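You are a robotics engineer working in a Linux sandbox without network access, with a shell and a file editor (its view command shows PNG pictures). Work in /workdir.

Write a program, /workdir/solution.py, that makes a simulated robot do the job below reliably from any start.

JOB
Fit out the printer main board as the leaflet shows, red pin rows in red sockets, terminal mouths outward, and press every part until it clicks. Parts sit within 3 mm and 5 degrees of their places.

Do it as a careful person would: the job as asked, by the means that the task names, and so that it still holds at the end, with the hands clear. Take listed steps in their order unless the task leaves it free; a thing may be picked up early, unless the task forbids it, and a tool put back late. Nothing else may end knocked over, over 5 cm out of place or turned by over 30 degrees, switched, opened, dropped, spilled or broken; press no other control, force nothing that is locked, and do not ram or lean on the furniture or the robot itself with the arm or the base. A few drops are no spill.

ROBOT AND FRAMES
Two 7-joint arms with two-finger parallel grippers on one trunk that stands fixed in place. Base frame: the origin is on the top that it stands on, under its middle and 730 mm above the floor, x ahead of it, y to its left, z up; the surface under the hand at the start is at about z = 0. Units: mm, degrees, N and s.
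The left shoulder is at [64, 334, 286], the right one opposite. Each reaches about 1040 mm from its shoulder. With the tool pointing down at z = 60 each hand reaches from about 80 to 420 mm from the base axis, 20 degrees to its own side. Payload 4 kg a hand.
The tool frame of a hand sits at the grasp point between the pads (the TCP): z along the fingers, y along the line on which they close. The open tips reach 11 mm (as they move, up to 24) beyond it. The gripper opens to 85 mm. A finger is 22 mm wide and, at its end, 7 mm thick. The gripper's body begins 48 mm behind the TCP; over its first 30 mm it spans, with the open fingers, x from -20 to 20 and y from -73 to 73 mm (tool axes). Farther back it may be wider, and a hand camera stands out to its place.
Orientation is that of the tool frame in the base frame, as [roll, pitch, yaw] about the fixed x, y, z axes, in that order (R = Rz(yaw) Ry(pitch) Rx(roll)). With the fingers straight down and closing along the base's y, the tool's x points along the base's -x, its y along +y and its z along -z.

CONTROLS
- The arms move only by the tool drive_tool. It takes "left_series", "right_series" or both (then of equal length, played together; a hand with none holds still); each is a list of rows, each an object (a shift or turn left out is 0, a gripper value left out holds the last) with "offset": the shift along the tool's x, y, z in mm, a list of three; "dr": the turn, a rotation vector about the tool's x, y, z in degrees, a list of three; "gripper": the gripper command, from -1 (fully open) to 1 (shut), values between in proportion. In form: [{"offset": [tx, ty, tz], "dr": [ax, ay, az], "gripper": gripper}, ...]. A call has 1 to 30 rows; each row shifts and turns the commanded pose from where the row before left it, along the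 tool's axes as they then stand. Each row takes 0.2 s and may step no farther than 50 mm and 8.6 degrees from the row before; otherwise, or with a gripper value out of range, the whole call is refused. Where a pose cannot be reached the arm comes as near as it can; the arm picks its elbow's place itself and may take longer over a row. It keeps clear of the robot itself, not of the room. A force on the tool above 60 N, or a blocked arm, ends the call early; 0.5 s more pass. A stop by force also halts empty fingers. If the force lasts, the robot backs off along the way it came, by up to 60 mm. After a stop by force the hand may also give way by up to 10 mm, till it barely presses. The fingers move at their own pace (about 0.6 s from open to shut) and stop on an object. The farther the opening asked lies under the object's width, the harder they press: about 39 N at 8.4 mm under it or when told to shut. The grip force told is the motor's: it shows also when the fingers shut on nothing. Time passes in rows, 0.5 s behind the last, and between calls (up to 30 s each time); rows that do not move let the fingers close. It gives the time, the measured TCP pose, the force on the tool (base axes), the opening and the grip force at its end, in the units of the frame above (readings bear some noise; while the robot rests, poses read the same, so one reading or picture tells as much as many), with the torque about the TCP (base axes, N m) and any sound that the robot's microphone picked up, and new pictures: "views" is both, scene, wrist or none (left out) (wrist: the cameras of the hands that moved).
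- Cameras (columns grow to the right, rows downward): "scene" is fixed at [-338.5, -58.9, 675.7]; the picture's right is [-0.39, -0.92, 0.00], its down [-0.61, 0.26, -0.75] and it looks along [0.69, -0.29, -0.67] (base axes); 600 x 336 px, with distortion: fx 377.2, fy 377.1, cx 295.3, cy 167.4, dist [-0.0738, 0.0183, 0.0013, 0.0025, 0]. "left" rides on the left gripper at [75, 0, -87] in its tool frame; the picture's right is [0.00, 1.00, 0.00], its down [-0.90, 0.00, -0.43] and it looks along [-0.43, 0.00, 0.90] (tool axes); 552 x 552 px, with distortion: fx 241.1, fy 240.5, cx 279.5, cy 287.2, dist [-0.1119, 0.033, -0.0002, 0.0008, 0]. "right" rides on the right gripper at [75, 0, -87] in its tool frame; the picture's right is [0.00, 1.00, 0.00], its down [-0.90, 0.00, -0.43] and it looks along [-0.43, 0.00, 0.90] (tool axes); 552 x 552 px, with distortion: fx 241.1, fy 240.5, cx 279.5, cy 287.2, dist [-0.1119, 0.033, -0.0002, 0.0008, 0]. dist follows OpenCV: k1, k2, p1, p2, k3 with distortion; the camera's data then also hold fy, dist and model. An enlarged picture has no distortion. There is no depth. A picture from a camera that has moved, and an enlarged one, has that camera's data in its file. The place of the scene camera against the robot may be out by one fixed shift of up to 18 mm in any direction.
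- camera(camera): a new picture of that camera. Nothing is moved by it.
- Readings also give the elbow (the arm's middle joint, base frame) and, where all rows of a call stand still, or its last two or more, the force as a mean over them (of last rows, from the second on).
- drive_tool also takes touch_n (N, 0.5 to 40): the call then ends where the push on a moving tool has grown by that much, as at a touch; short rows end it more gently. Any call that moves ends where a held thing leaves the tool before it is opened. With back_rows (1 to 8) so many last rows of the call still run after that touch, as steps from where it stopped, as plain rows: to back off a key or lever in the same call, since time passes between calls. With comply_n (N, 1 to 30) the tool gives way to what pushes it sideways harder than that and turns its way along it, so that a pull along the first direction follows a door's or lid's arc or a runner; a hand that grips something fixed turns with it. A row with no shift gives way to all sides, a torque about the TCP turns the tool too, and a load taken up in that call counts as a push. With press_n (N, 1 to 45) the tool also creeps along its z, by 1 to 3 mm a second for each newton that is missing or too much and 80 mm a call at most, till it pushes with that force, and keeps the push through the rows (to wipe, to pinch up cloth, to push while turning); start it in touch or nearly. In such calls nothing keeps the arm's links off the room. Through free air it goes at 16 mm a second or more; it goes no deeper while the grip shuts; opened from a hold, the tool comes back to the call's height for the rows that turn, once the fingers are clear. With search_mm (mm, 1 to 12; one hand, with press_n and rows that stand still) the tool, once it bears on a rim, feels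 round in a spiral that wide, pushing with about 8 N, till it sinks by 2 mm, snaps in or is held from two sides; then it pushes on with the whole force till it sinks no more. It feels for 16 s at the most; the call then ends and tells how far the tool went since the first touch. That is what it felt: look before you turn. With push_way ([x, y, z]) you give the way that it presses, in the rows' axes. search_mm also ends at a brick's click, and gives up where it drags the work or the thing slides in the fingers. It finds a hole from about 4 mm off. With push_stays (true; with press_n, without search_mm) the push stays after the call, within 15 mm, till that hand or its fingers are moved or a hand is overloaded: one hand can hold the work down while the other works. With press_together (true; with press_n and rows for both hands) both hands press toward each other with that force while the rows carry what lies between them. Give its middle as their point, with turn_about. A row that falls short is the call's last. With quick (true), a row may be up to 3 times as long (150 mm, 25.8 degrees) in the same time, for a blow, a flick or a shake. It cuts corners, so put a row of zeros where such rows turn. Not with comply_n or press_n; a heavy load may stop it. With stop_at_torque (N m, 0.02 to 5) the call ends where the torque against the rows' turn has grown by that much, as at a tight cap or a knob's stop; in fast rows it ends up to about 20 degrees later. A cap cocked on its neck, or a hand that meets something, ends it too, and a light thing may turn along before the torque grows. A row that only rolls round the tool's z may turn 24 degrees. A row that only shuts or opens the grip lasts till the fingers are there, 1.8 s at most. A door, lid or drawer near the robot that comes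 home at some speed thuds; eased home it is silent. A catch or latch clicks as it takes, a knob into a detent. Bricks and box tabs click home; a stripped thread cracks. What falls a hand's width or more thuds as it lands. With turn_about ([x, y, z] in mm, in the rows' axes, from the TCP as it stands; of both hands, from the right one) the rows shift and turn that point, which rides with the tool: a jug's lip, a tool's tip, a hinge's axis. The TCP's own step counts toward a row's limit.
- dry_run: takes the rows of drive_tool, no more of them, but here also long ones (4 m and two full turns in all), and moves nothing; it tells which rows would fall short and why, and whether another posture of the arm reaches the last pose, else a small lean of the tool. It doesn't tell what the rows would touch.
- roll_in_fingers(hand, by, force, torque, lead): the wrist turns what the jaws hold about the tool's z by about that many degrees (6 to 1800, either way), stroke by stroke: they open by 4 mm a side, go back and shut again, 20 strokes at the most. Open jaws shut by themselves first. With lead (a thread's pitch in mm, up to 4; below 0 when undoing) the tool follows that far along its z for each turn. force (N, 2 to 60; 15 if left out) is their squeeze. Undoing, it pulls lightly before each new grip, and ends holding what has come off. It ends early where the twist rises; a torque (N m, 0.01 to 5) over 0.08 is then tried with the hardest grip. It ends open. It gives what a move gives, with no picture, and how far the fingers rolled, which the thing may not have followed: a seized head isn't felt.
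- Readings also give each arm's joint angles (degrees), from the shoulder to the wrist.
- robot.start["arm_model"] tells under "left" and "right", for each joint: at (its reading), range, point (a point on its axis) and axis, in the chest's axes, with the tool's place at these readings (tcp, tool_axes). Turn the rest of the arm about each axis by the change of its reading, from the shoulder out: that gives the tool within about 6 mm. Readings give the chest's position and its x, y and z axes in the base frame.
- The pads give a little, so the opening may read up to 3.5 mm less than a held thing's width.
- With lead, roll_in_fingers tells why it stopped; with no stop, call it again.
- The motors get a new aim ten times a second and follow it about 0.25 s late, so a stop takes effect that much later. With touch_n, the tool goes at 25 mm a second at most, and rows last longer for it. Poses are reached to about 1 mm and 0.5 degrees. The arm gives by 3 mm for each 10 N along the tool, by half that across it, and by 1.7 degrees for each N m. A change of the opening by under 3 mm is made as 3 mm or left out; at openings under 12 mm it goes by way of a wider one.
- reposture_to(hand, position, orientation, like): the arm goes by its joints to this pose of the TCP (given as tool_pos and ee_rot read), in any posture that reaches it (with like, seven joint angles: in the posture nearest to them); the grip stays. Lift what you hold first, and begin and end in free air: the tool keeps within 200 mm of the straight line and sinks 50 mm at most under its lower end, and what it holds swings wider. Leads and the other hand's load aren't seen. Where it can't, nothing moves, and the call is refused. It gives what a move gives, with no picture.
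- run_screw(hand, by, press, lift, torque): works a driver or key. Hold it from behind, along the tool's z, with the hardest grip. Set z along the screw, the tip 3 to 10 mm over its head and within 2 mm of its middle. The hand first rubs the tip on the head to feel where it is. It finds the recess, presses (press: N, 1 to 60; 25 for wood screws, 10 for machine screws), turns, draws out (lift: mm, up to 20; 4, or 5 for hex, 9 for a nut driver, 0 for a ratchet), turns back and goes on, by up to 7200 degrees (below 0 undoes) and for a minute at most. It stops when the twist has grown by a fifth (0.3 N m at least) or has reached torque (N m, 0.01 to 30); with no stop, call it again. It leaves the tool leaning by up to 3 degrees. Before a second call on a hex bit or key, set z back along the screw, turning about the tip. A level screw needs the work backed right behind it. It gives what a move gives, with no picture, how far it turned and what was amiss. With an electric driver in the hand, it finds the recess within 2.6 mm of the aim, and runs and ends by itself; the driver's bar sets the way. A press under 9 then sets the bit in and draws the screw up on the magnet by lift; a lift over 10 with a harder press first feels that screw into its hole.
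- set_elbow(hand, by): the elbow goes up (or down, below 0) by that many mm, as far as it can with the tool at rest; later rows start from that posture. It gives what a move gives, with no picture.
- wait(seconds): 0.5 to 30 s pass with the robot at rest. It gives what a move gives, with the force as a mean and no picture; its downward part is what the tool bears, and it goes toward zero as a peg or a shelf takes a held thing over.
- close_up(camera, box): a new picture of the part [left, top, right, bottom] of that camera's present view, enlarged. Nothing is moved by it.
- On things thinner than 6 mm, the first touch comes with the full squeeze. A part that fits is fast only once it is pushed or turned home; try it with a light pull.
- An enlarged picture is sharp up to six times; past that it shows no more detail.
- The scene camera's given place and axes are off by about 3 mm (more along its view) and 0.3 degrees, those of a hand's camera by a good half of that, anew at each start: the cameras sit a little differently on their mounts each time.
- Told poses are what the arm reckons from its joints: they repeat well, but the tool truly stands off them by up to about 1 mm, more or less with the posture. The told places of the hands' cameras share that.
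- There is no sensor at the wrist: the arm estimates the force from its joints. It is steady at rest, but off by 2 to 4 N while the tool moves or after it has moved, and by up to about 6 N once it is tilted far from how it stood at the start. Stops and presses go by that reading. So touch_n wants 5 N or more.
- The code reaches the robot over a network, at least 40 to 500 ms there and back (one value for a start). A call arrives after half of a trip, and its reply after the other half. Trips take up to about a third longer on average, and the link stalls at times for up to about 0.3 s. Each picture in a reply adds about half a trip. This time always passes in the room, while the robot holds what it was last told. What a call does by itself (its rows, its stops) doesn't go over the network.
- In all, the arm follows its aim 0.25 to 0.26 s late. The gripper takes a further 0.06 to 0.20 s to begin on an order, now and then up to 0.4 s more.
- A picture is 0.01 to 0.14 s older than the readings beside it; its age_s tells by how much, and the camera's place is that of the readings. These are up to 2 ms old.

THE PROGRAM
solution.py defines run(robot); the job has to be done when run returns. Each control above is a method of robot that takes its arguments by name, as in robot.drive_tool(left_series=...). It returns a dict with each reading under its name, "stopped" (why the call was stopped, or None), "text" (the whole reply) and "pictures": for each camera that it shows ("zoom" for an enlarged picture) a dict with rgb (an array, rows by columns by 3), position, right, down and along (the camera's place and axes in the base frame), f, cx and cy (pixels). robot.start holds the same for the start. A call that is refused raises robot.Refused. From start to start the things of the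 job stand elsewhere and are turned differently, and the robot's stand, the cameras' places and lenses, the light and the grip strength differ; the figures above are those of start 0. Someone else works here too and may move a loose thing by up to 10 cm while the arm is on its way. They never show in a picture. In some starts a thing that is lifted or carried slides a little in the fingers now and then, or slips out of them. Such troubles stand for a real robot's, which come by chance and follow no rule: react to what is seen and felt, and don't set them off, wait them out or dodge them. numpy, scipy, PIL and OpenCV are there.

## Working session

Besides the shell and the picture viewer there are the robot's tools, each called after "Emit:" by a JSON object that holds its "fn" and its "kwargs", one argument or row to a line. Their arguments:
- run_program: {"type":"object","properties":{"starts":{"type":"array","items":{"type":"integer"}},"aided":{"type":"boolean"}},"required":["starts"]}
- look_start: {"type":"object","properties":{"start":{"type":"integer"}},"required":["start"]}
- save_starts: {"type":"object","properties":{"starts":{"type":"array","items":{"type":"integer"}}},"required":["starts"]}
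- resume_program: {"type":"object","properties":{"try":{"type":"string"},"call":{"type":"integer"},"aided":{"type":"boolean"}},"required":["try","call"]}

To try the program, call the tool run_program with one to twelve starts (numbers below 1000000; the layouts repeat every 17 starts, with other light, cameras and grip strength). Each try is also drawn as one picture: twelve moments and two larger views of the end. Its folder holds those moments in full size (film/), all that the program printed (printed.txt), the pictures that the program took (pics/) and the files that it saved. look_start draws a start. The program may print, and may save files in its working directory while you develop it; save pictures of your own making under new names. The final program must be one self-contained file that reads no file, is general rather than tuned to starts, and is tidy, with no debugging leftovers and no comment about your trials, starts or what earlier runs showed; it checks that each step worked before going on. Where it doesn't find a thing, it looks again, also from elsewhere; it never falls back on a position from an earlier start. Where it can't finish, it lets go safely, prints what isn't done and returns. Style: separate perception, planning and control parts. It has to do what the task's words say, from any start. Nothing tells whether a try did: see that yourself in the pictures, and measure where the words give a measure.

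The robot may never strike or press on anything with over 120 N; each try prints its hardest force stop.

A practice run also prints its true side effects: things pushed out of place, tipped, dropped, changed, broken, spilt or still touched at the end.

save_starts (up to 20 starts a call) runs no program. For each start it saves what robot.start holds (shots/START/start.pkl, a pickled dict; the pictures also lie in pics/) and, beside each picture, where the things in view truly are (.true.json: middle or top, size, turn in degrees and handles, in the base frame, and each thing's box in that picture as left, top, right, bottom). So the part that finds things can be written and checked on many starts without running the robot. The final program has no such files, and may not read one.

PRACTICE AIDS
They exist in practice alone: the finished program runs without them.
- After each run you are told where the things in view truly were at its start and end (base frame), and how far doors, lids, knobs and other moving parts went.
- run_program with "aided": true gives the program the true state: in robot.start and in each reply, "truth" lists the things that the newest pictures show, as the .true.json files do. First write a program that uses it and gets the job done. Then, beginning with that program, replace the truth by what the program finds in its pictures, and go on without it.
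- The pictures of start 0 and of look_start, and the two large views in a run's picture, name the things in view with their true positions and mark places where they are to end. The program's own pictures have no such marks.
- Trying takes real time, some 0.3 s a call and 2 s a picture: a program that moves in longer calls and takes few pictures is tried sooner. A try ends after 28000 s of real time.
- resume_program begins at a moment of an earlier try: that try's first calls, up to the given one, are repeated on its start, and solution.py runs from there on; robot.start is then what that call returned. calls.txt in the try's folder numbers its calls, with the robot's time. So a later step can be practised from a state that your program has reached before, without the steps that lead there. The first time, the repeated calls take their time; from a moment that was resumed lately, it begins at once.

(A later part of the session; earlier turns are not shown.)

```bash
cd /workdir && cat src/20_view.py src/25_fit.py
```

```text
# ======================================================================
# Perception: pictures and colours
# ======================================================================

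# colour: hue, its spread, least saturation, least brightness
HUES = {RED: (0, 11, 0.32, 0.07), ORANGE: (23.5, 11.5, 0.28, 0.08), YELLOW: (50, 11, 0.36, 0.20),
        GOLD: (42, 14, 0.33, 0.08), LIME: (125, 16, 0.28, 0.07), GREEN: (137, 25, 0.17, 0.04),
        BLUE: (218, 15, 0.50, 0.08), NAVY: (225, 16, 0.31, 0.08)}


def ramp(value, middle, width):
    return np.clip((value - middle) / width + 0.5, 0, 1)


class View:
    """A picture without distortion, with the pose of the camera that took it."""

    def __init__(self, picture):
        self.rgb, self.f, self.centre = picture["rgb"], float(picture["f"]), np.array([picture["cx"], picture["cy"]], float)
        axes = np.stack([picture["right"], picture["down"], picture["along"]], axis=1)
        self.pose = frame(Rotation.from_matrix(axes).as_matrix(), picture["position"])
        self.arms = Boxes()         # all of the robot that may show

    @property
    def eye(self):
        return self.pose[:3, 3]

    def local(self, points):
        return (np.asarray(points, float) - self.eye) @ self.pose[:3, :3]

    def project(self, points):
        p = self.local(points)
        return self.centre + self.f * p[..., :2] / np.maximum(p[..., 2:], 1e-3)

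    def rays(self, pixels):
        xy = (np.asarray(pixels, float) - self.centre) / self.f
        return unit(np.concatenate([xy, np.ones(xy.shape[:-1] + (1,))], axis=-1) @ self.pose[:3, :3].T)

    def on_level(self, pixels, z):
        """Where the pixels' rays meet the level z."""
        rays = self.rays(pixels)
        return self.eye + rays * ((z - self.eye[2]) / np.minimum(rays[..., 2:], -1e-3))

    def inside(self, pixels, border=0):
        rows, columns = self.rgb.shape[:2]
        u, v = pixels[..., 0], pixels[..., 1]
        return (u >= border) & (v >= border) & (u <= columns - 1 - border) & (v <= rows - 1 - border)

    def scale(self, point):
        """Pixels to the millimetre at a point."""
        return self.f / self.local(point)[..., 2]

    def covered(self, boxes):
        """Mask of the pixels that boxes in front of the camera cover."""
        rows, columns = self.rgb.shape[:2]
        pixels = np.stack(np.meshgrid(np.arange(1, columns, 3), np.arange(1, rows, 3)), axis=-1)
        rays = self.rays(pixels.reshape(-1, 2))
        mask = np.zeros(len(rays), bool)
        for i, (middle, half) in enumerate(zip(boxes.middle - self.eye, boxes.half)):
            toward = np.nonzero((rays @ middle) ** 2 >= middle @ middle - half @ half)[0]
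            mask[toward] |= np.isfinite(boxes[[i]].entries(self.eye, rays[toward])[:, 0])
        return cv2.resize(mask.reshape(pixels.shape[:2]).astype(np.uint8), (columns, rows), interpolation=cv2.INTER_NEAREST) > 0

    def smooth(self):
        """The picture with less grain, and with its light parts at a standard brightness."""
        picture = cv2.GaussianBlur(self.rgb.astype(np.float32) / 255, (0, 0), 0.7)
        return picture * np.float32(np.clip(0.75 / np.percentile(picture[::4, ::4].max(axis=2), 80), 0.85, 1.5))

    def sample(self, picture, points):
        """A picture's values where points in space show, and whether they show in it at all."""
        pixels = self.project(points)
        shown = self.inside(pixels) & (self.local(points)[..., 2] > 10)
        u, v = np.moveaxis(np.where(shown[..., None], pixels + 0.5, 0).astype(int), -1, 0)
        return picture[v, u], shown


class HandView(View):
    """A view from a hand's camera, whose told pose is corrected for how the camera sits on its mount."""

    def __init__(self, picture, mount_error, opening):
        super().__init__(picture)
        self.told, self.tool = self.pose, self.pose @ inverse(CAMERA_MOUNT)
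        self.arms = self.fingers = finger_boxes(opening).grown(0.4).at(self.tool)
        self.correct(mount_error)

    def correct(self, mount_error):
        self.pose = self.told @ mount_error


def undistorted(picture):
    lens = np.array([[picture["f"], 0, picture["cx"]], [0, picture["f"], picture["cy"]], [0, 0, 1]], float)
    return {**picture, "rgb": cv2.undistort(picture["rgb"], lens, np.array(picture["dist"], float))}


def likeness(rgb, colour):
    """From 0 to 1, how much each pixel looks like a colour."""
    hsv = cv2.cvtColor(np.ascontiguousarray(rgb, np.float32).reshape(-1, 1, 3), cv2.COLOR_RGB2HSV)
    hue, saturation, value = np.moveaxis(hsv.reshape(np.shape(rgb)), -1, 0)
    if colour in HUES:
        middle, spread, pale, dark = HUES[colour]
        if colour in (ORANGE, YELLOW):
            hue = hue - 20 * (np.minimum(value, 0.82) - 0.65)       # these turn yellower in bright light
        off = np.abs((hue - middle + 180) % 360 - 180)
        return ramp(-off, -spread, 6) * ramp(saturation, pale, 0.16) * ramp(value, dark, dark)
    if colour == BLACK:
        return ramp(-value, -0.40, 0.16) * ramp(-saturation * value, -0.09, 0.06)
    return ramp(-saturation, -0.24, 0.12) * ramp(value, 0.3 if colour == GREY else 0.42, 0.2)


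# ======================================================================
# Perception: the pose of a known shape
# ======================================================================

WORTH = {BLACK: (1, 1.2), GREY: (0.1, 0.6), WHITE: (0.2, 1)}     # of a pixel that has, or lacks, such a common colour


def nudged(T, step, about):
    """The pose T, shifted by step[:3] and turned by the rotation vector step[3:] about a point."""
    R = Rotation.from_rotvec(step[3:]).as_matrix()
    return frame(R, step[:3] + about - R @ about) @ T


class Evidence:
    """For each pixel of a view near a place, how much it speaks for each colour of a shape."""

    def __init__(self, view, shape, place, others=Boxes()):
        self.view, self.shape = view, shape
        self.scale = float(view.scale(place))
        self.grain = max(1.0, self.scale * shape.radius / 50)
        self.corner = view.project(place) - 100 * self.grain
        grid = (self.corner + np.stack(np.meshgrid(np.arange(201), np.arange(201)), -1) * self.grain).astype(np.float32)
        rgb = cv2.remap(cv2.GaussianBlur(view.smooth, (0, 0), self.grain / 3), grid, None, cv2.INTER_LINEAR)
        hidden = view.covered(view.fingers + others)
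        known = cv2.remap((~hidden).astype(np.uint8), grid, None, cv2.INTER_NEAREST) > 0
        known[[0, -1]] = known[:, [0, -1]] = False
        self.weights = np.zeros((WHITE + 1, 201, 201), np.float32)
        self.likeness = np.zeros((WHITE + 1, 201, 201), np.float32)
        for colour in set(shape.colours):
            like = likeness(rgb, colour)
            for_it, against = WORTH.get(colour, (2, 2))
            self.likeness[colour] = np.where(known, like, np.nan)
            self.weights[colour] = known * (like * for_it - (1 - like) * against)

    def blurred(self, millimetres):
        sigma = millimetres * self.scale / self.grain
        return np.array([cv2.GaussianBlur(w, (0, 0), sigma) if w.any() else w for w in self.weights])

    def patch(self, colour, place, radius):
        """The pixel in the middle of a colour's patch of about a radius near a place, and the patch's area."""
        like, cells = np.nan_to_num(self.likeness[colour]), np.stack(np.meshgrid(np.arange(201), np.arange(201)), -1)
        middle, cell = (self.view.project(place) - self.corner) / self.grain, self.grain / self.scale
        for _ in range(8):
            mass = like * (np.linalg.norm(cells - middle, axis=2) * cell < radius) + 1e-9
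            middle = np.tensordot(mass, cells, 2) / mass.sum()
        return self.corner + middle * self.grain, mass.sum() * cell ** 2

    def showing(self, rotations, places):
        """How large each point of the shape's skin shows, for many rotations and places."""
        _, areas, _, shows = self.shape.skin
        toward = (unit(self.view.eye - places)[..., None, :] @ rotations)[:, 0].astype(np.float32)
        return np.maximum(toward @ areas.T.astype(np.float32), 0) * shows[np.argmax(toward @ DIRECTIONS.T, axis=1)]

    def scores(self, weights, rotations, places):
        """How well the shape explains the view, for many rotations and places of its middle."""
        points, _, colours, _ = self.shape.skin
        view, seen = self.view, self.showing(rotations, places)
        R = (view.pose[:3, :3].T @ rotations).astype(np.float32)
        middle = view.local(places).astype(np.float32)
        p = R @ (points - self.shape.middle).T.astype(np.float32) + middle[..., None]
        scale = np.float32(view.f) / np.maximum(p[:, 2], 10)
        u, v = (np.clip((p[:, i] * scale + np.float32(view.centre[i] - self.corner[i])) / np.float32(self.grain) + 0.5,
                        0, 200).astype(np.int32) for i in (0, 1))
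        return np.sum(weights.ravel()[(colours * 201 + v) * 201 + u] * seen * scale ** 2, axis=1) / self.scale ** 2

    def verdict(self, T, blockers):
        """The exact score of one pose, and the share of its visible surface that has the right colour."""
        cells = np.stack(np.meshgrid(np.arange(201), np.arange(201)), -1).reshape(-1, 2)
        pixels = self.corner + cells * self.grain
        near = np.linalg.norm(pixels - self.view.project(apply(T, self.shape.middle)), axis=1)
        some = near < self.shape.radius * self.scale * 1.1
        cells, rays = cells[some], self.view.rays(pixels[some])
        ranges, colours = self.shape.first_hits(apply(inverse(T), self.view.eye), rays @ T[:3, :3])
        hit = colours != OPEN
        if len(blockers):
            hit[hit] = blockers.entries(self.view.eye, rays[hit]).min(axis=1) > ranges[hit] - 0.8
        index = colours[hit], cells[hit, 1], cells[hit, 0]
        like = self.likeness[index]
        like = like[np.isfinite(like)]
        return self.weights[index].sum() * (self.grain / self.scale) ** 2, like.mean() if len(like) > 30 else np.nan


def centred_on(colour, shape, evidence, rotations, place):
    """For each rotation, where the shape's middle is if its colour makes the patch that is seen near a place."""
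    points, _, colours, _ = shape.skin
    own = points[colours == colour] - shape.middle
    radius = 1.1 * np.linalg.norm(own - own.mean(axis=0), axis=1).max()
    A, b = np.eye(3) * 0.01, np.tile(place * 0.01, (len(rotations), 1))
    for e in evidence:
        pixel, area = e.patch(colour, place, radius)
        if area > 6:
            seen = e.showing(rotations, place)[:, colours == colour] + 1e-6
            offsets = (rotations @ (seen @ own / seen.sum(axis=1, keepdims=True))[..., None])[..., 0]
            across = np.eye(3) - np.outer(*[e.view.rays(pixel)] * 2)
            A, b = A + across, b + (e.view.eye - offsets) @ across
    return b @ np.linalg.inv(A)


def scored(evidence, weights, R, p):
    """How well a shape explains all views, for many rotations and places of its middle."""
    return np.concatenate([sum(e.scores(w, R[i:i + 600], p[i:i + 600]) for e, w in zip(evidence, weights))
                           for i in range(0, len(R), 600)])


def distinct(kind, R, p, score, count, degrees):
    """The best of some rotations and places that differ from each other."""
    kept, left = [], np.argsort(-score)
    while len(kept) < count and len(left):
        kept.append(left[0])
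        nearness = np.einsum("nij,kij->nk", R[left], R[left[0]] @ np.array(kind.alike)).max(axis=1)
        apart = np.linalg.norm(p[left] - p[left[0]], axis=1) > kind.shape.radius / 3
        left = left[(nearness < 1 + 2 * np.cos(np.radians(degrees))) | apart]
    return R[kept], p[kept], score[kept]


def placed(kind, evidence, rotations, place):
    """Some rotations, each with the places of the middle that the kind's colours suggest, and their scores."""
    R = np.tile(rotations, (len(kind.marks), 1, 1))
    p = np.concatenate([centred_on(colour, kind.shape, evidence, rotations, place) for colour in kind.marks])
    return R, p, scored(evidence, [e.blurred(kind.shape.radius / 10) for e in evidence], R, p)


def resting_poses(kind, evidence, place):
    """The few poses of a thing that lies on one of its sides which explain the views' colours best."""
    rotations = np.concatenate([UPRIGHT @ aligning(rest, Z) for rest in kind.rests])
    R, p, _ = distinct(kind, *placed(kind, evidence, rotations, place), 10, 25)
    return [frame(r, middle - r @ kind.shape.middle) for r, middle in zip(R, p)]


def rough_poses(kind, evidence, place):
    """The few poses of a thing that lies in any way which explain the views' colours best."""
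    random, shape = np.random.default_rng(2), kind.shape
    size, slack = shape.radius, 0.9 + shape.radius / 22
    R, p, score = placed(kind, evidence, kind.ways, place)
    for count, apart, blur, rounds in ((48, 17, size / 14, ((slack, 7), (slack / 2, 7), (slack / 3, 5))),
                                       (14, 20, size / 30, ((0.8, 5), (0.5, 4), (0.4, 3), (0.3, 2), (0.2, 1.5)))):
        R, p, score = distinct(kind, R, p, score, count, apart)
        weights, tries, rows = [e.blurred(blur) for e in evidence], 40, np.arange(len(R))
        for step, degrees in rounds:
            shifts = random.normal(0, step, (len(R), tries, 3))
            spins = random.normal(0, np.radians(degrees), (len(R), tries, 3))
            shifts[:, 0] = spins[:, 0] = 0

            def varied(shifts, spins):
                turned = Rotation.from_rotvec(spins.reshape(-1, 3)).as_matrix().reshape(len(R), -1, 3, 3) @ R[:, None]
                places = p[:, None] + shifts
                scores = scored(evidence, weights, turned.reshape(-1, 3, 3), places.reshape(-1, 3))
                return turned, places, scores.reshape(len(R), -1)

            order = np.argsort(-varied(shifts, spins)[2], axis=1)
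            picks = [[a[rows[:, None], order[:, :n]].mean(axis=1) for n in (1, 3, 8)] for a in (shifts, spins)]
            turned, places, scores = varied(*(np.stack(pick, axis=1) for pick in picks))
            best = scores.argmax(axis=1)
            R, p, score = turned[rows, best], places[rows, best], scores[rows, best]
    R, p, score = distinct(kind, R, p, score, 5, 15)
    return [frame(r, middle - r @ shape.middle) for r, middle in zip(R, p)]


class Outline:
    """The edges of a shape that should show in a view, and where they are found."""

    def __init__(self, shape, T, view, reach, blockers):
        eye = apply(inverse(T), view.eye)
        points = apply(T, shape.edge_points)
        pixels = view.project(points)
        along = (view.project(points + 0.1 * shape.edge_ways @ T[:3, :3].T) - pixels) * 10
        sight = shape.edge_probes - eye
        distance = np.linalg.norm(sight, axis=1)
        i = np.nonzero(view.inside(pixels, 6) & (np.linalg.norm(along, axis=1) > 0.25 * view.scale(points)))[0]
        i = i[shape.first_hits(eye, unit(sight[i]))[0] > distance[i]]
        if len(blockers):
            i = i[blockers.entries(view.eye, unit(points[i] - view.eye)).min(axis=1) > distance[i] - 0.8]
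        self.expected, self.view = len(i), view
        self.points, self.weights = np.zeros((0, 3)), np.zeros(0)
        if not len(i):
            return
        pixels, along = pixels[i], unit(along[i])
        across = along[:, ::-1] * (1, -1)
        sides = [shape.first_hits(eye, view.rays(pixels + way * across) @ T[:3, :3])[1] for way in (-1.5, 1.5)]
        weights = np.where(sides[0] == sides[1], 0.3, 1.0)
        weights *= np.where((sides[0] == GOLD) | (sides[1] == GOLD), 0.2 if reach < 1 else 0.01, 1)
        offsets, quality = self.search(view.smooth, pixels, along, across, sides, weights,
                                       max(reach * float(np.median(view.scale(points[i]))), 1.5))
        self.expected = weights.sum()
        found = quality > 0
        self.points, self.across = shape.edge_points[i[found]], across[found]
        self.pixels, self.weights = (pixels + offsets[:, None] * across)[found], (weights * quality)[found]

    @staticmethod
    def search(picture, pixels, along, across, sides, weights, reach):
        """For each edge point, the offset of the step in colour that fits it best, and how well."""
        steps = np.arange(-np.ceil(reach) - 2.5, np.ceil(reach) + 2.6, 0.5)
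        line = pixels[:, None] + steps[:, None] * across[:, None]
        profile = sum(cv2.remap(picture, (line + k * along[:, None]).astype(np.float32), None, cv2.INTER_LINEAR,
                                borderMode=cv2.BORDER_REPLICATE) for k in (-1.5, 0, 1.5)) / 3
        root = np.sqrt(profile + 0.05)
        slope = np.linalg.norm(root[:, 4:] - root[:, :-4], axis=2)[:, 1:-1]
        middle = slope[:, 1:-1]
        quality = (middle >= slope[:, 2:]) * (middle > slope[:, :-2]) * ramp(middle, 0.055, 0.07)
        ends = profile[:, :-8], profile[:, 8:]
        for own, other, here, there in ((*sides, *ends), (*sides[::-1], *ends[::-1])):
            for colour in set(own) - {OPEN}:
                rows = own == colour
                doubt = 0.1 if colour in HUES and colour != GREEN else 0.4
                quality[rows] *= doubt + (1 - doubt) * likeness(here[rows], colour)
                rows &= (other != colour) & (colour in HUES)
                if rows.any():
                    quality[rows] *= 1 - 0.7 * likeness(there[rows], colour)
        worth, steps = quality * np.sqrt(middle), steps[4:-4]
        shifts = np.array(list(itertools.product(np.linspace(-reach, reach, 13), repeat=2)))
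        near = np.max(worth[:, None] * np.exp(-((steps - steps[:, None]) / max(reach / 4, 0.7)) ** 2), axis=2)
        columns = np.clip(np.round((across @ shifts.T - steps[0]) * 2), 0, len(steps) - 1).astype(int)
        votes = weights @ np.take_along_axis(near, columns, axis=1)
        common = across @ shifts[np.argmax(votes * np.exp(-np.sum(shifts ** 2, axis=1) / (3 * reach) ** 2))]
        best = np.argmax(worth * np.exp(-((steps - common[:, None]) / max(reach * 0.7, 1.5)) ** 2), axis=1)
        rows = np.arange(len(best))
        a, b, c = (slope[rows, best + k] for k in range(3))
        return steps[best] + np.clip(0.25 * (a - c) / np.minimum(a - 2 * b + c, -1e-9), -0.3, 0.3), quality[rows, best]

    def misfit(self, T):
        """The points at a pose, their misses in mm, and the ways in which these grow."""
        view, points = self.view, apply(T, self.points)
        local = view.local(points)
        misses = np.sum((view.project(points) - self.pixels) * self.across, axis=1) * local[:, 2] / view.f
        depthwise = -np.sum(self.across * local[:, :2], axis=1) / local[:, 2]
        return points, misses, np.column_stack([self.across, depthwise]) @ view.pose[:3, :3].T

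    def equations(self, T, about, tolerance):
        """Normal equations for a small step of the pose about a point."""
        if len(self.points) < 4:
            return np.zeros((6, 6)), np.zeros(6)
        points, misses, ways = self.misfit(T)
        blur = np.hypot(0.05, 0.4 / np.median(self.view.scale(points)))
        weights = self.weights / (1 + (misses / max(tolerance, blur)) ** 2) ** 2
        weights *= min(1.0, 20 / weights.sum()) / blur ** 2
        J = np.hstack([ways, np.cross(points - about, ways)])
        return J.T @ (J * weights[:, None]), -J.T @ (misses * weights)

    def support(self, T):
        """The share of the expected edges that is found in place."""
        if len(self.points) < 4:
            return 0.0
        points, misses, _ = self.misfit(T)
        limit = np.hypot(0.2, 1.2 / self.view.scale(points))
        return float(np.sum(self.weights / (1 + (misses / limit) ** 4)) / self.expected)


def weight_of(millimetres, degrees):
    """The 6 x 6 weight of a step of a pose that is known to so much along and about each axis."""
    return np.diag(np.concatenate([np.broadcast_to(millimetres, 3), np.radians(np.broadcast_to(degrees, 3))]) ** -2.0)


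def step_between(Ta, Tb, point):
    """The step from one pose to another about a point that rides with them."""
    return np.concatenate([apply(Tb, point) - apply(Ta, point),
                           Rotation.from_matrix(Tb[:3, :3] @ Ta[:3, :3].T).as_rotvec()])


def view_weight(view, place, radius, astray):
    """How far one view can be trusted at best: its place may be astray, and a thing's size tells little of its range."""
    spread = np.linalg.inv(weight_of(astray, np.hypot(0.12, 6 / radius)))
    spread[:3, :3] += np.outer(*[(place - view.eye) * 0.2 / radius] * 2)
    return np.linalg.inv(spread)


class Fit:
    """A pose fitted to the edges in some views, with its weight and the share of the edges that agree.

    Each view may see the thing a small step off the common pose. A prior is a pose with the weight of a step
    away from it.
    """

    def __init__(self, shape, T, views, reaches=(1.2, 0.7, 0.4), blockers=Boxes(), prior=None):
        about = apply(T, shape.middle)
        trusts = [view_weight(view, about, shape.radius, 0.2 if len(views) == 1 else 0.5) for view in views]
        asides, seeming = np.zeros((len(views), 6)), [T] * len(views)
        for reach in reaches:
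            outlines = [Outline(shape, own, view, reach, view.fingers + blockers) for view, own in zip(views, seeming)]
            for tolerance in (reach, reach / 2, reach / 3):
                H, g = map(np.array, zip(*(outline.equations(own, about, tolerance) for outline, own in zip(outlines, seeming))))
                g = g[..., None] + H @ asides[..., None]
                loose = np.linalg.inv(H + trusts)
                self.weight = A = np.sum(H - H @ loose @ H, axis=0)
                b = np.sum(g - H @ loose @ g, axis=0)[:, 0]
                if prior is not None:
                    A, b = A + prior[1], b + prior[1] @ step_between(T, prior[0], shape.middle)
                step = np.linalg.solve(A + weight_of(4 * reach, np.degrees(4 * reach / shape.radius)), b)
                T, asides = nudged(T, step, about), (loose @ (g - H @ step[:, None]))[..., 0]
                about = apply(T, shape.middle)
                seeming = [nudged(T, aside, about) for aside in asides]
        expected = [outline.expected for outline in outlines]
        found = [outline.support(own) for outline, own in zip(outlines, seeming)]
        self.pose, self.support = T, float(np.dot(found, expected) / max(sum(expected), 8))


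def mount_error(shape, views, fits):
    """How a hand's camera sits off its told place, from the poses that one thing seems to have in its views."""
    seeming = [view.told @ inverse(view.pose) @ fit.pose for view, fit in zip(views, fits)]
    middle = apply(seeming[0], shape.middle)
    A, b = np.zeros((12, 12)), np.zeros(12)
    A[:6, :6], A[6:, 6:] = weight_of(50, 20), weight_of(1.7, 0.2)
    for view, fit, T in zip(views, fits, seeming):
        R, weight = view.pose[:3, :3], fit.weight * ramp(fit.support, 0.25, 0.15)
        J = np.hstack([np.eye(6), -np.block([[R, np.cross(R.T, middle - view.eye).T], [np.zeros((3, 3)), R]])])
        A, b = A + J.T @ weight @ J, b + J.T @ weight @ step_between(seeming[0], T, shape.middle)
    return nudged(np.eye(4), np.linalg.solve(A, b)[6:], np.zeros(3))
```

```bash
cd /workdir && cat src/27_find.py src/30_world.py
```

```text
class Sighting:
    """A thing of a kind at a fitted pose, judged by its colours and its edges."""

    def __init__(self, kind, fit, evidence, blockers=Boxes()):
        self.kind, self.pose, self.support = kind, fit.pose, fit.support
        scores, shares = np.array([e.verdict(fit.pose, blockers) for e in evidence]).T
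        self.score = scores.sum()
        self.match = float(np.mean(shares[np.isfinite(shares)])) if np.isfinite(shares).any() else 0.0
        self.merit = max(self.score, 1) * fit.support ** 1.5
        self.clear = True           # whether it stands out from its twins

    @property
    def credible(self):
        return self.match > 0.6 and self.support > 0.38

    @property
    def sure(self):
        return self.match > 0.65 and self.support > 0.56

    @property
    def as_expected(self):
        """Less proof is needed for a thing that is where it should be."""
        return self.support > 0.18 and self.match > 0.2 and self.match + self.support > 0.68


def recognise(kind, views, place, others=Boxes()):
    """The best sighting of a kind of thing near a place; other things are neither it nor see-through."""
    shape = kind.shape
    evidence = [Evidence(view, shape, place, others.grown(0.5)) for view in views]
    reaches = (min(shape.radius / 5, 5), min(shape.radius / 7, 3), 1.5, 1, 0.6, 0.4)

    def sighted(T):
        return Sighting(kind, Fit(shape, T, views, reaches, others), evidence)

    def best_of(poses, *earlier):
        return max([*map(sighted, poses), *earlier], key=lambda sighting: sighting.merit)

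    best = best_of(rough_poses(kind, evidence, place))
    if best.match > 0.55 and not best.sure:
        best = best_of(resting_poses(kind, evidence, place), best)
    for degrees in (25, 15):
        if best.match > 0.55 and best.support > 0.25 and not best.sure:
            middle = apply(best.pose, shape.middle)
            best = best_of([nudged(best.pose, np.append(np.zeros(3), np.radians(degrees) * axis), middle)
                            for axis in spread_directions(10)], best)
    for twin in kind.twins:
        pair = sorted([best, sighted(best.pose @ twin)], key=lambda sighting: -sighting.merit)
        if np.allclose(twin[:3, 2], Z):
            pair.sort(key=lambda sighting: -sighting.score)
            pair[0].clear = pair[0].score - pair[1].score > 20
        best = pair[0]
    return best


def track(kind, T, view, axes, sway, others, steps=None):
    """A thing as one view shows it near the pose T, from which it may have slid and turned in a plane.

    The plane's normal is the last of the axes. The sway is how far the thing is commonly off along each of them, by
    how many degrees it tips out of the plane, and by how many it turns in it. The more it is to have moved, the
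    more proof that takes. A thing that cannot slide about is looked for only at some steps along the axes.
    """
    shape, middle = kind.shape, apply(T, kind.shape.middle)
    evidence = Evidence(view, shape, middle)

    def sighted(start, millimetres, degrees):
        both = np.kron(np.eye(2), axes)
        prior = T, both @ weight_of(millimetres, (sway[3], sway[3], degrees)) @ both.T
        return Sighting(kind, Fit(shape, start, [view], (2.2, 1.3, 0.7, 0.4), others, prior), [evidence], others)

    def searched(degrees, spins):
        slides = np.array(list(itertools.product(*[np.linspace(-1, 1, 13)] * 2, spins)))
        R = Rotation.from_rotvec(np.outer(slides[:, 2] * min(9 / shape.radius, 0.6), axes[:, 2])).as_matrix()
        places = middle + 9 * slides[:, :2] @ axes[:, :2].T
        scores = scored([evidence], [evidence.blurred(0.9)], R @ T[:3, :3], places)
        i = np.argmax(scores - 0.1 * np.abs(scores.max()) * np.sum(slides ** 2, axis=1))
        return sighted(frame(R[i]) @ moved(T, places[i] @ R[i] - middle), (4, 4, sway[2]), degrees)

    if steps is not None:
        return max((sighted(moved(T, axes @ step), sway[:3], sway[4]) for step in steps),
                   key=lambda sighting: sighting.support * sighting.match)
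    near = sighted(T, sway[:3], sway[4])
    still = np.linalg.norm(apply(near.pose, shape.middle) - middle) < 1.2
    if still and near.sure:
        return near
    doubt = 1.5 if still else 1.0
    options = [(near, 1), (searched(sway[4], [0]), doubt), (searched(20, np.linspace(-1, 1, 11)), 1.4 * doubt)]
    return max((option for option in options if option[0] is near or option[0].credible),
               key=lambda option: option[0].merit / option[1])[0]


def find_shifted(kind, T, views, riders):
    """A large flat thing, with some boxes that ride on it, which has slid and turned from the pose T."""
    shape = kind.shape
    evidence = [Evidence(view, shape, apply(T, shape.middle)) for view in views]

    def best_near(T, reach, step, degrees):
        steps = np.arange(-reach, reach + step / 2, step)
        grid = np.array(list(itertools.product(steps, steps, np.linspace(-degrees, degrees, 13))))
        R, places = turns(2, np.radians(grid[:, 2])) @ T[:3, :3], apply(T, shape.middle) + grid * (1, 1, 0)
        i = np.argmax(scored(evidence, [e.blurred(0.85 * step) for e in evidence], R, places))
        return frame(R[i], places[i] - R[i] @ shape.middle)

    poses = [best_near(best_near(T, reach, 6, 24), 7.2, 1.2, 5) for reach in (36, 120)]
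    return max((Sighting(kind, Fit(shape, T, views, (3, 2, 1, 0.6, 0.4), riders.at(T)), evidence, riders.at(T)) for T in poses),
               key=lambda sighting: sighting.merit)


def lined_up(shape, T, view, reach, others=Boxes()):
    """The pose T, shifted across a view to where the shape's colours fit best."""
    middle = apply(T, shape.middle)
    evidence = Evidence(view, shape, middle, others)
    steps = np.linspace(-reach, reach, 21)
    shifts = np.array(list(itertools.product(steps, steps))) @ aligning(Z, middle - view.eye)[:, :2].T
    scores = evidence.scores(evidence.blurred(reach / 8), np.tile(T[:3, :3], (len(shifts), 1, 1)), middle + shifts)
    return moved(T, shifts[np.argmax(scores)])


def calibrate(views, T):
    """From views of the main board by one hand, that camera's mount error and the board's pose."""
    shape, error = BOARD.shape, np.eye(4)
    for reach in (8, 3):
        fits = [Fit(shape, lined_up(shape, T, view, reach), [view], (3, 2, 1, 0.6, 0.4),
                    prior=(T, weight_of(5, (1, 1, 2)))) for view in views]
        error = mount_error(shape, views, fits)
        for view in views:
            view.correct(error)
        joint = Fit(shape, T, views, (3, 1.5, 0.8, 0.4))
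        T = joint.pose
    return error, joint


# ======================================================================
# Perception: the bench as a whole
# ======================================================================

def find_work_board(views):
    """The pose whose outline follows the work board's wooden rim best, and the share of it that does."""
    length, width, height = WORK_BOARD_SIZE
    u, v = np.meshgrid(np.arange(-80, 800.0), np.arange(-300, 330.0))
    total, count = np.zeros(u.shape, np.float32), np.zeros(u.shape, np.float32)
    for view in views:
        red, green, blue = np.moveaxis(view.smooth, -1, 0)
        warmth = (red - blue) / (red + green + blue + 0.1)
        warmth = np.maximum(warmth, np.median(warmth[green > 0.5]) - 0.01)
        rim = np.minimum(cv2.morphologyEx(warmth, cv2.MORPH_TOPHAT, np.ones((11, 11))) / 0.04, 1)
        values, shown = view.sample(rim, on_bench(u, v, height - 1))
        shown &= ~view.sample(view.covered(view.arms), on_bench(u, v, height))[0]
        total, count = total + values * shown, count + shown
    rim = total / np.maximum(count, 1)
    along, across = np.linspace(-0.5, 0.5, 60) * length, np.linspace(-0.5, 0.5, 40) * width
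    outline = np.array([(x, side * width / 2) for x in along for side in (-1, 1)]
                       + [(side * length / 2, y) for y in across for side in (-1, 1)])
    best = np.array([350, 10, 0.0])
    for blur, reach, degrees in ((2.5, np.arange(-120, 121, 4), np.arange(-20, 20.1, 1)),
                                 (1.2, np.arange(-5, 5.1, 0.5), np.arange(-1, 1.01, 0.1))):
        picture, found = cv2.GaussianBlur(rim, (0, 0), blur), []
        middles = best[:2] + np.array(list(itertools.product(reach, reach)))
        for yaw in best[2] + degrees:
            cells = middles[:, None] + outline @ turn(Z, yaw)[:2, :2].T - (u[0, 0], v[0, 0])
            votes = cv2.remap(picture, cells.astype(np.float32), None, cv2.INTER_LINEAR).mean(axis=1)
            found.append((votes.max(), *middles[votes.argmax()], yaw))
        share, *best = max(found)
        best = np.array(best)
    return BENCH @ frame(turn(Z, best[2]), (*best[:2], 0)), share


def details(view, blur):
    """A view's pattern at a scale, without its colours and broad shades; nothing where the arms show."""
    grey = view.smooth.mean(axis=2)
    detail = cv2.GaussianBlur(grey, (0, 0), blur) - cv2.GaussianBlur(grey, (0, 0), 3 * blur)
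    return np.tanh(detail / 0.03) * ~view.covered(view.arms.grown(3))


def on_leaflet(xs, step):
    """Columns of points on the leaflet's sheet, in the frame of its foot."""
    return xs[:, None, None] * X + np.arange(15, LEAFLET_SIZE[1], step)[:, None] * (turn(X, -LEAFLET_LEAN) @ Z)


def find_leaflet(views):
    """The middle of the leaflet's foot as a pose, and how well two views agree on it.

    They agree on the sheet's sloping plane, and its two lowest drawings lie evenly about its middle.
    """
    def agreement(pictures, T, xs, step):
        points = apply(T, on_leaflet(xs, step))
        return np.prod([np.multiply(*view.sample(picture, points)) for view, picture in zip(views, pictures)], axis=0)

    best = (150.0, 0.0)
    for blur, step, shifts, degrees in ((4, 12, np.arange(-130, 151, 6), np.arange(-36, 37, 2)),
                                        (1.5, 6, np.arange(-8, 8.1, 1), np.arange(-2, 2.1, 0.25))):
        pictures, xs = [details(view, blur) for view in views], np.arange(-260, 261, step)
        best = max(itertools.product(best[0] + shifts, best[1] + degrees),
                   key=lambda at: agreement(pictures, BENCH @ frame(turn(Z, at[1]), (380, at[0], 0)), xs, step).sum())
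    T, xs = BENCH @ frame(turn(Z, best[1]), (380, best[0], 0)), np.arange(-450, 451, 2)
    foot_row = agreement(pictures, T, xs, 2)[:, :36].mean(axis=1)
    drawings = np.exp(-((np.abs(xs) - LEAFLET_SIZE[0] / 4) / 50) ** 4)
    fits = np.convolve(foot_row, drawings / drawings.sum(), "same")
    return T @ shift(xs[fits.argmax()]), fits.max()


def along_foot(T, views):
    """The leaflet's pose T, moved onto the line where its white margin meets the bench."""
    whiteness = [np.where(view.covered(view.arms.grown(3)), np.nan, view.smooth.min(axis=2)) for view in views]
    line = np.linspace(-0.48, 0.48, 100)[:, None] * LEAFLET_SIZE[0] * X + Z

    def contrast(pose):
        steps = []
        for view, picture in zip(views, whiteness):
            (before, behind), shown = view.sample(picture, apply(pose, line + [[-1.5 * Y], [1.5 * Y]]))
            steps.append((behind - before)[shown.all(axis=0)])
        return np.nansum(np.clip(np.concatenate(steps), 0, 0.3))

    return max((T @ frame(turn(Z, degrees), back * Y) for degrees in np.arange(-6, 6.1, 0.3) for back in range(-8, 17)), key=contrast)


def leaflet_boxes(T):
    width, height = LEAFLET_SIZE
    sheet = Boxes.spanning([(-width / 2 - 8, width / 2 + 8, -2.5, 40, -2, height + 5)])
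    return (sheet.at(frame(turn(X, -LEAFLET_LEAN))) + Boxes.spanning([(-width / 2 - 12, width / 2 + 12, 130, 200, 0, 220)])).at(T)


class LeafletWatch:
    """Follows the leaflet in a fixed camera's views, by the pattern that it showed in the first of them."""

    def __init__(self, T, view):
        self.pose, self.sheet = T, on_leaflet(np.linspace(-0.48, 0.48, 40) * LEAFLET_SIZE[0], 10).reshape(-1, 3)
        self.patterns = {blur: np.multiply(*view.sample(details(view, blur), apply(T, self.sheet))) for blur in (1, 2.5)}

    def best(self, view, blur, T, reach, degrees):
        """The pose, within a reach and a turn from T, at which a view agrees best with the pattern, and how well."""
        picture, pattern, found = details(view, blur), self.patterns[blur], []
        steps = np.unique(np.linspace(-reach, reach, 25))
        shifts = np.array([(x, y, 0) for x in steps for y in steps])
        for spin in np.unique(np.linspace(-degrees, degrees, 9)):
            turned = T @ frame(turn(Z, spin))
            seen = np.multiply(*view.sample(picture, apply(turned, self.sheet) + shifts[:, None]))
            scores = seen @ pattern / np.sqrt(((seen != 0) @ pattern ** 2) * (seen ** 2 @ (pattern != 0)) + 50 ** 2)
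            found.append((moved(turned, shifts[scores.argmax()]), scores.max()))
        return max(found, key=lambda option: option[1])

    def has_moved(self, view):
        """Whether a view shows the leaflet in another place, which is then noted."""
        T, before = self.best(view, 1, self.pose, 0, 0)
        if before > 0.6:
            return False
        for blur, reach, degrees in ((2.5, 120, 24), (1, 12, 4), (1, 3, 1)):
            T, agreement = self.best(view, blur, T, reach, degrees)
        if agreement < max(0.6, before + 0.2):
            return False
        self.pose = T
        return True


class Lead:
    """A patch of colour that no known thing accounts for."""

    def __init__(self, colour, place, area, purity):
        self.colour, self.place, self.area = colour, place, area
        self.strength = area * purity


LEAST_AREA = {NAVY: 25, RED: 14, YELLOW: 40, LIME: 50, ORANGE: 50, BLACK: 450}


def find_leads(view, known, colour):
    """The patches of a colour in a view that lie on the bench and outside the known boxes."""
    like, chroma, leads = likeness(view.smooth, colour), np.ptp(view.smooth, axis=2), []
    if colour == NAVY:
        like = np.maximum(like, likeness(view.smooth, BLUE))
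    mask = ((like > 0.6) & ~view.covered(view.arms + known)).astype(np.uint8)
    if colour in (BLACK, LIME):
        mask = cv2.morphologyEx(mask, cv2.MORPH_OPEN, np.ones((5, 5)))
    count, labels, sizes, centres = cv2.connectedComponentsWithStats(mask)
    purity = np.maximum(0.12 - chroma, 0) if colour == BLACK else chroma
    purities = np.bincount(labels.ravel(), purity.ravel() ** 2, count) / np.maximum(sizes[:, cv2.CC_STAT_AREA], 1)
    for pixels, centre, purity in zip(sizes[1:, cv2.CC_STAT_AREA], centres[1:], purities[1:]):
        place = view.on_level(centre, 16)
        area = pixels / view.scale(place) ** 2
        u, v, _ = apply(inverse(BENCH), place)
        if area > LEAST_AREA[colour] and -150 < u < 780 and -330 < v < WALL_CLEAR_TO:
            leads.append(Lead(colour, place, area, purity))
    return leads


def densest_place(red):
    """The middle of the densest group of red patches, which the main board's sockets make."""
    if not red:
        return None
    places, areas = np.array([lead.place for lead in red]), np.array([lead.area for lead in red])
    near = np.linalg.norm(places[:, None] - places, axis=2) < 65
    group = near[np.argmax(near @ areas)]
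    return np.average(places[group], axis=0, weights=areas[group])




# ======================================================================
# Perception: what is known of the bench
# ======================================================================

LOOSE_THINGS_TOP = 36.0


class Thing:
    """A thing of a known kind at a known pose."""

    def __init__(self, kind, pose):
        self.kind, self.pose = kind, pose
        self.seat = None            # the seat that it has been put into

    @property
    def middle(self):
        return apply(self.pose, self.kind.shape.middle)

    @property
    def solid(self):
        return self.kind.solid.at(self.pose)


class World:
    """The things found so far, and the room that is kept clear of for want of a closer look."""

    def __init__(self):
        self.room = cell_boxes() + Boxes.spanning([(-2000, 2000, -2000, 2000, -50, 0)])
        self.unexplored = Boxes.spanning([(-900, 900, -900, 900, 0, 100), (220, 900, -900, 900, 0, SURVEY_HEIGHT - 50)])
        self.leaflet = Boxes()
        self.things = []

    def all(self, kind):
        return [thing for thing in self.things if thing.kind is kind]

    def the(self, kind):
        return next(iter(self.all(kind)), None)

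    def loose(self, *kinds):
        """The parts that are still to be fitted, or those of some kinds."""
        return [thing for thing in self.things if thing.kind in (kinds or KIT) and not thing.seat]

    @contextlib.contextmanager
    def supposing(self, part, pose):
        """For planning ahead: as if a part lay elsewhere."""
        real, part.pose = part.pose, pose
        yield
        part.pose = real

    def standing_in(self, seat, highest):
        """A loose part that is at its place in a seat and no higher above it than given, with its pose on the carrier."""
        for part, place in itertools.product(self.loose(seat.kind), seat.poses):
            aside, height = misplacement(seat.kind, inverse(self.the(seat.carrier).pose @ place) @ part.pose)
            if aside < 2.5 and -2.5 < height < highest:
                return part, place
        return None

    def note_home(self, seat, part, place):
        part.pose, part.seat = self.the(seat.carrier).pose @ place, seat

    def missing(self):
        return {kind for kind in KIT if len(self.all(kind)) < KIT.count(kind)}

    def put(self, thing, pose):
        """Note where a thing is; what is seated on it goes along."""
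        for rider in self.things:
            if rider.seat and rider.seat.carrier is thing.kind:
                self.put(rider, pose @ inverse(thing.pose) @ rider.pose)
        thing.pose = pose
        if thing not in self.things:
            self.things.append(thing)

    def solids(self, *without):
        return sum((thing.solid for thing in self.things if thing not in without), Boxes())

    def lookalikes(self, colours):
        """The known things, but of the large ones, on which a part may have fallen, only the pieces of some colours."""
        large = [thing for thing in self.things if thing.kind in (BOARD, BRIDGE)]
        return sum((thing.kind.shape.boxes[np.isin(thing.kind.shape.colours, colours)].at(thing.pose) for thing in large),
                   self.solids(self.the(WORK_BOARD), *large))

    def margin(self, thing):
        """What is added to a thing for all that is not known exactly; none can be spared between the two fuses."""
        if thing.seat and thing.kind is RED_FUSE and self.loose(YELLOW_FUSE):
            return -SIDE_GAP - 0.5, -1.0, -1.5
        return (1.5, 1.5, 0) if thing.kind is WORK_BOARD else 0.8

    def obstacles(self, *without):
        return sum((thing.solid.grown(self.margin(thing)) for thing in self.things if thing not in without), self.room + self.leaflet)

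    def level_under(self, points):
        """The height of the bench, or of the work board on it, under each point."""
        local = apply(inverse(self.the(WORK_BOARD).pose), points)
        return WORK_BOARD_SIZE[2] * np.all(np.abs(local[..., :2]) < np.array(WORK_BOARD_SIZE[:2]) / 2, axis=-1)

    def fallen(self, kind, T):
        """The pose in which a part comes to lie that is let go of at the pose T."""
        flat = laid_flat(kind, T)
        corners = kind.shape.boxes.at(flat).corners()
        return moved(flat, (self.level_under(corners.mean(axis=0)) - corners[:, 2].min()) * Z)

    def settled(self, kind, T):
        """A seen pose, laid exactly on one of the kind's sides and on a level of the bench if it nearly is."""
        flat = laid_flat(kind, T)
        if np.radians(angle_between(flat, T)) * kind.shape.radius > 1.6:
            return T
        lowest = kind.shape.boxes.at(flat).corners()[:, 2].min()
        level = min((0, WORK_BOARD_SIZE[2]), key=lambda z: abs(z - lowest))
        return moved(flat, (level - lowest) * Z) if abs(level - lowest) < 3 else flat

    def settle(self):
        for part in self.loose():
            part.pose = self.settled(part.kind, part.pose)


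def misplacement(kind, T):
    """For a part at the pose T in its seat's frame: how far its lower corners are beside their places, and above them."""
    corners = np.array(list(itertools.product((-1, 1), (-1, 1), [0]))) * kind.shape.high
    off = apply(T, corners) - corners
    return np.linalg.norm(off[:, :2], axis=1).max(), max(T[2, 3], off[:, 2].max() - 1)


def laid_flat(kind, T):
    """A pose, tipped about the thing's middle onto the nearest of its sides."""
    middle = apply(T, kind.shape.middle)
    up = max((T[:3, :3] @ rest for rest in kind.rests), key=lambda way: way[2])
    return shift(*middle) @ frame(aligning(up, Z)) @ shift(*-middle) @ T
```

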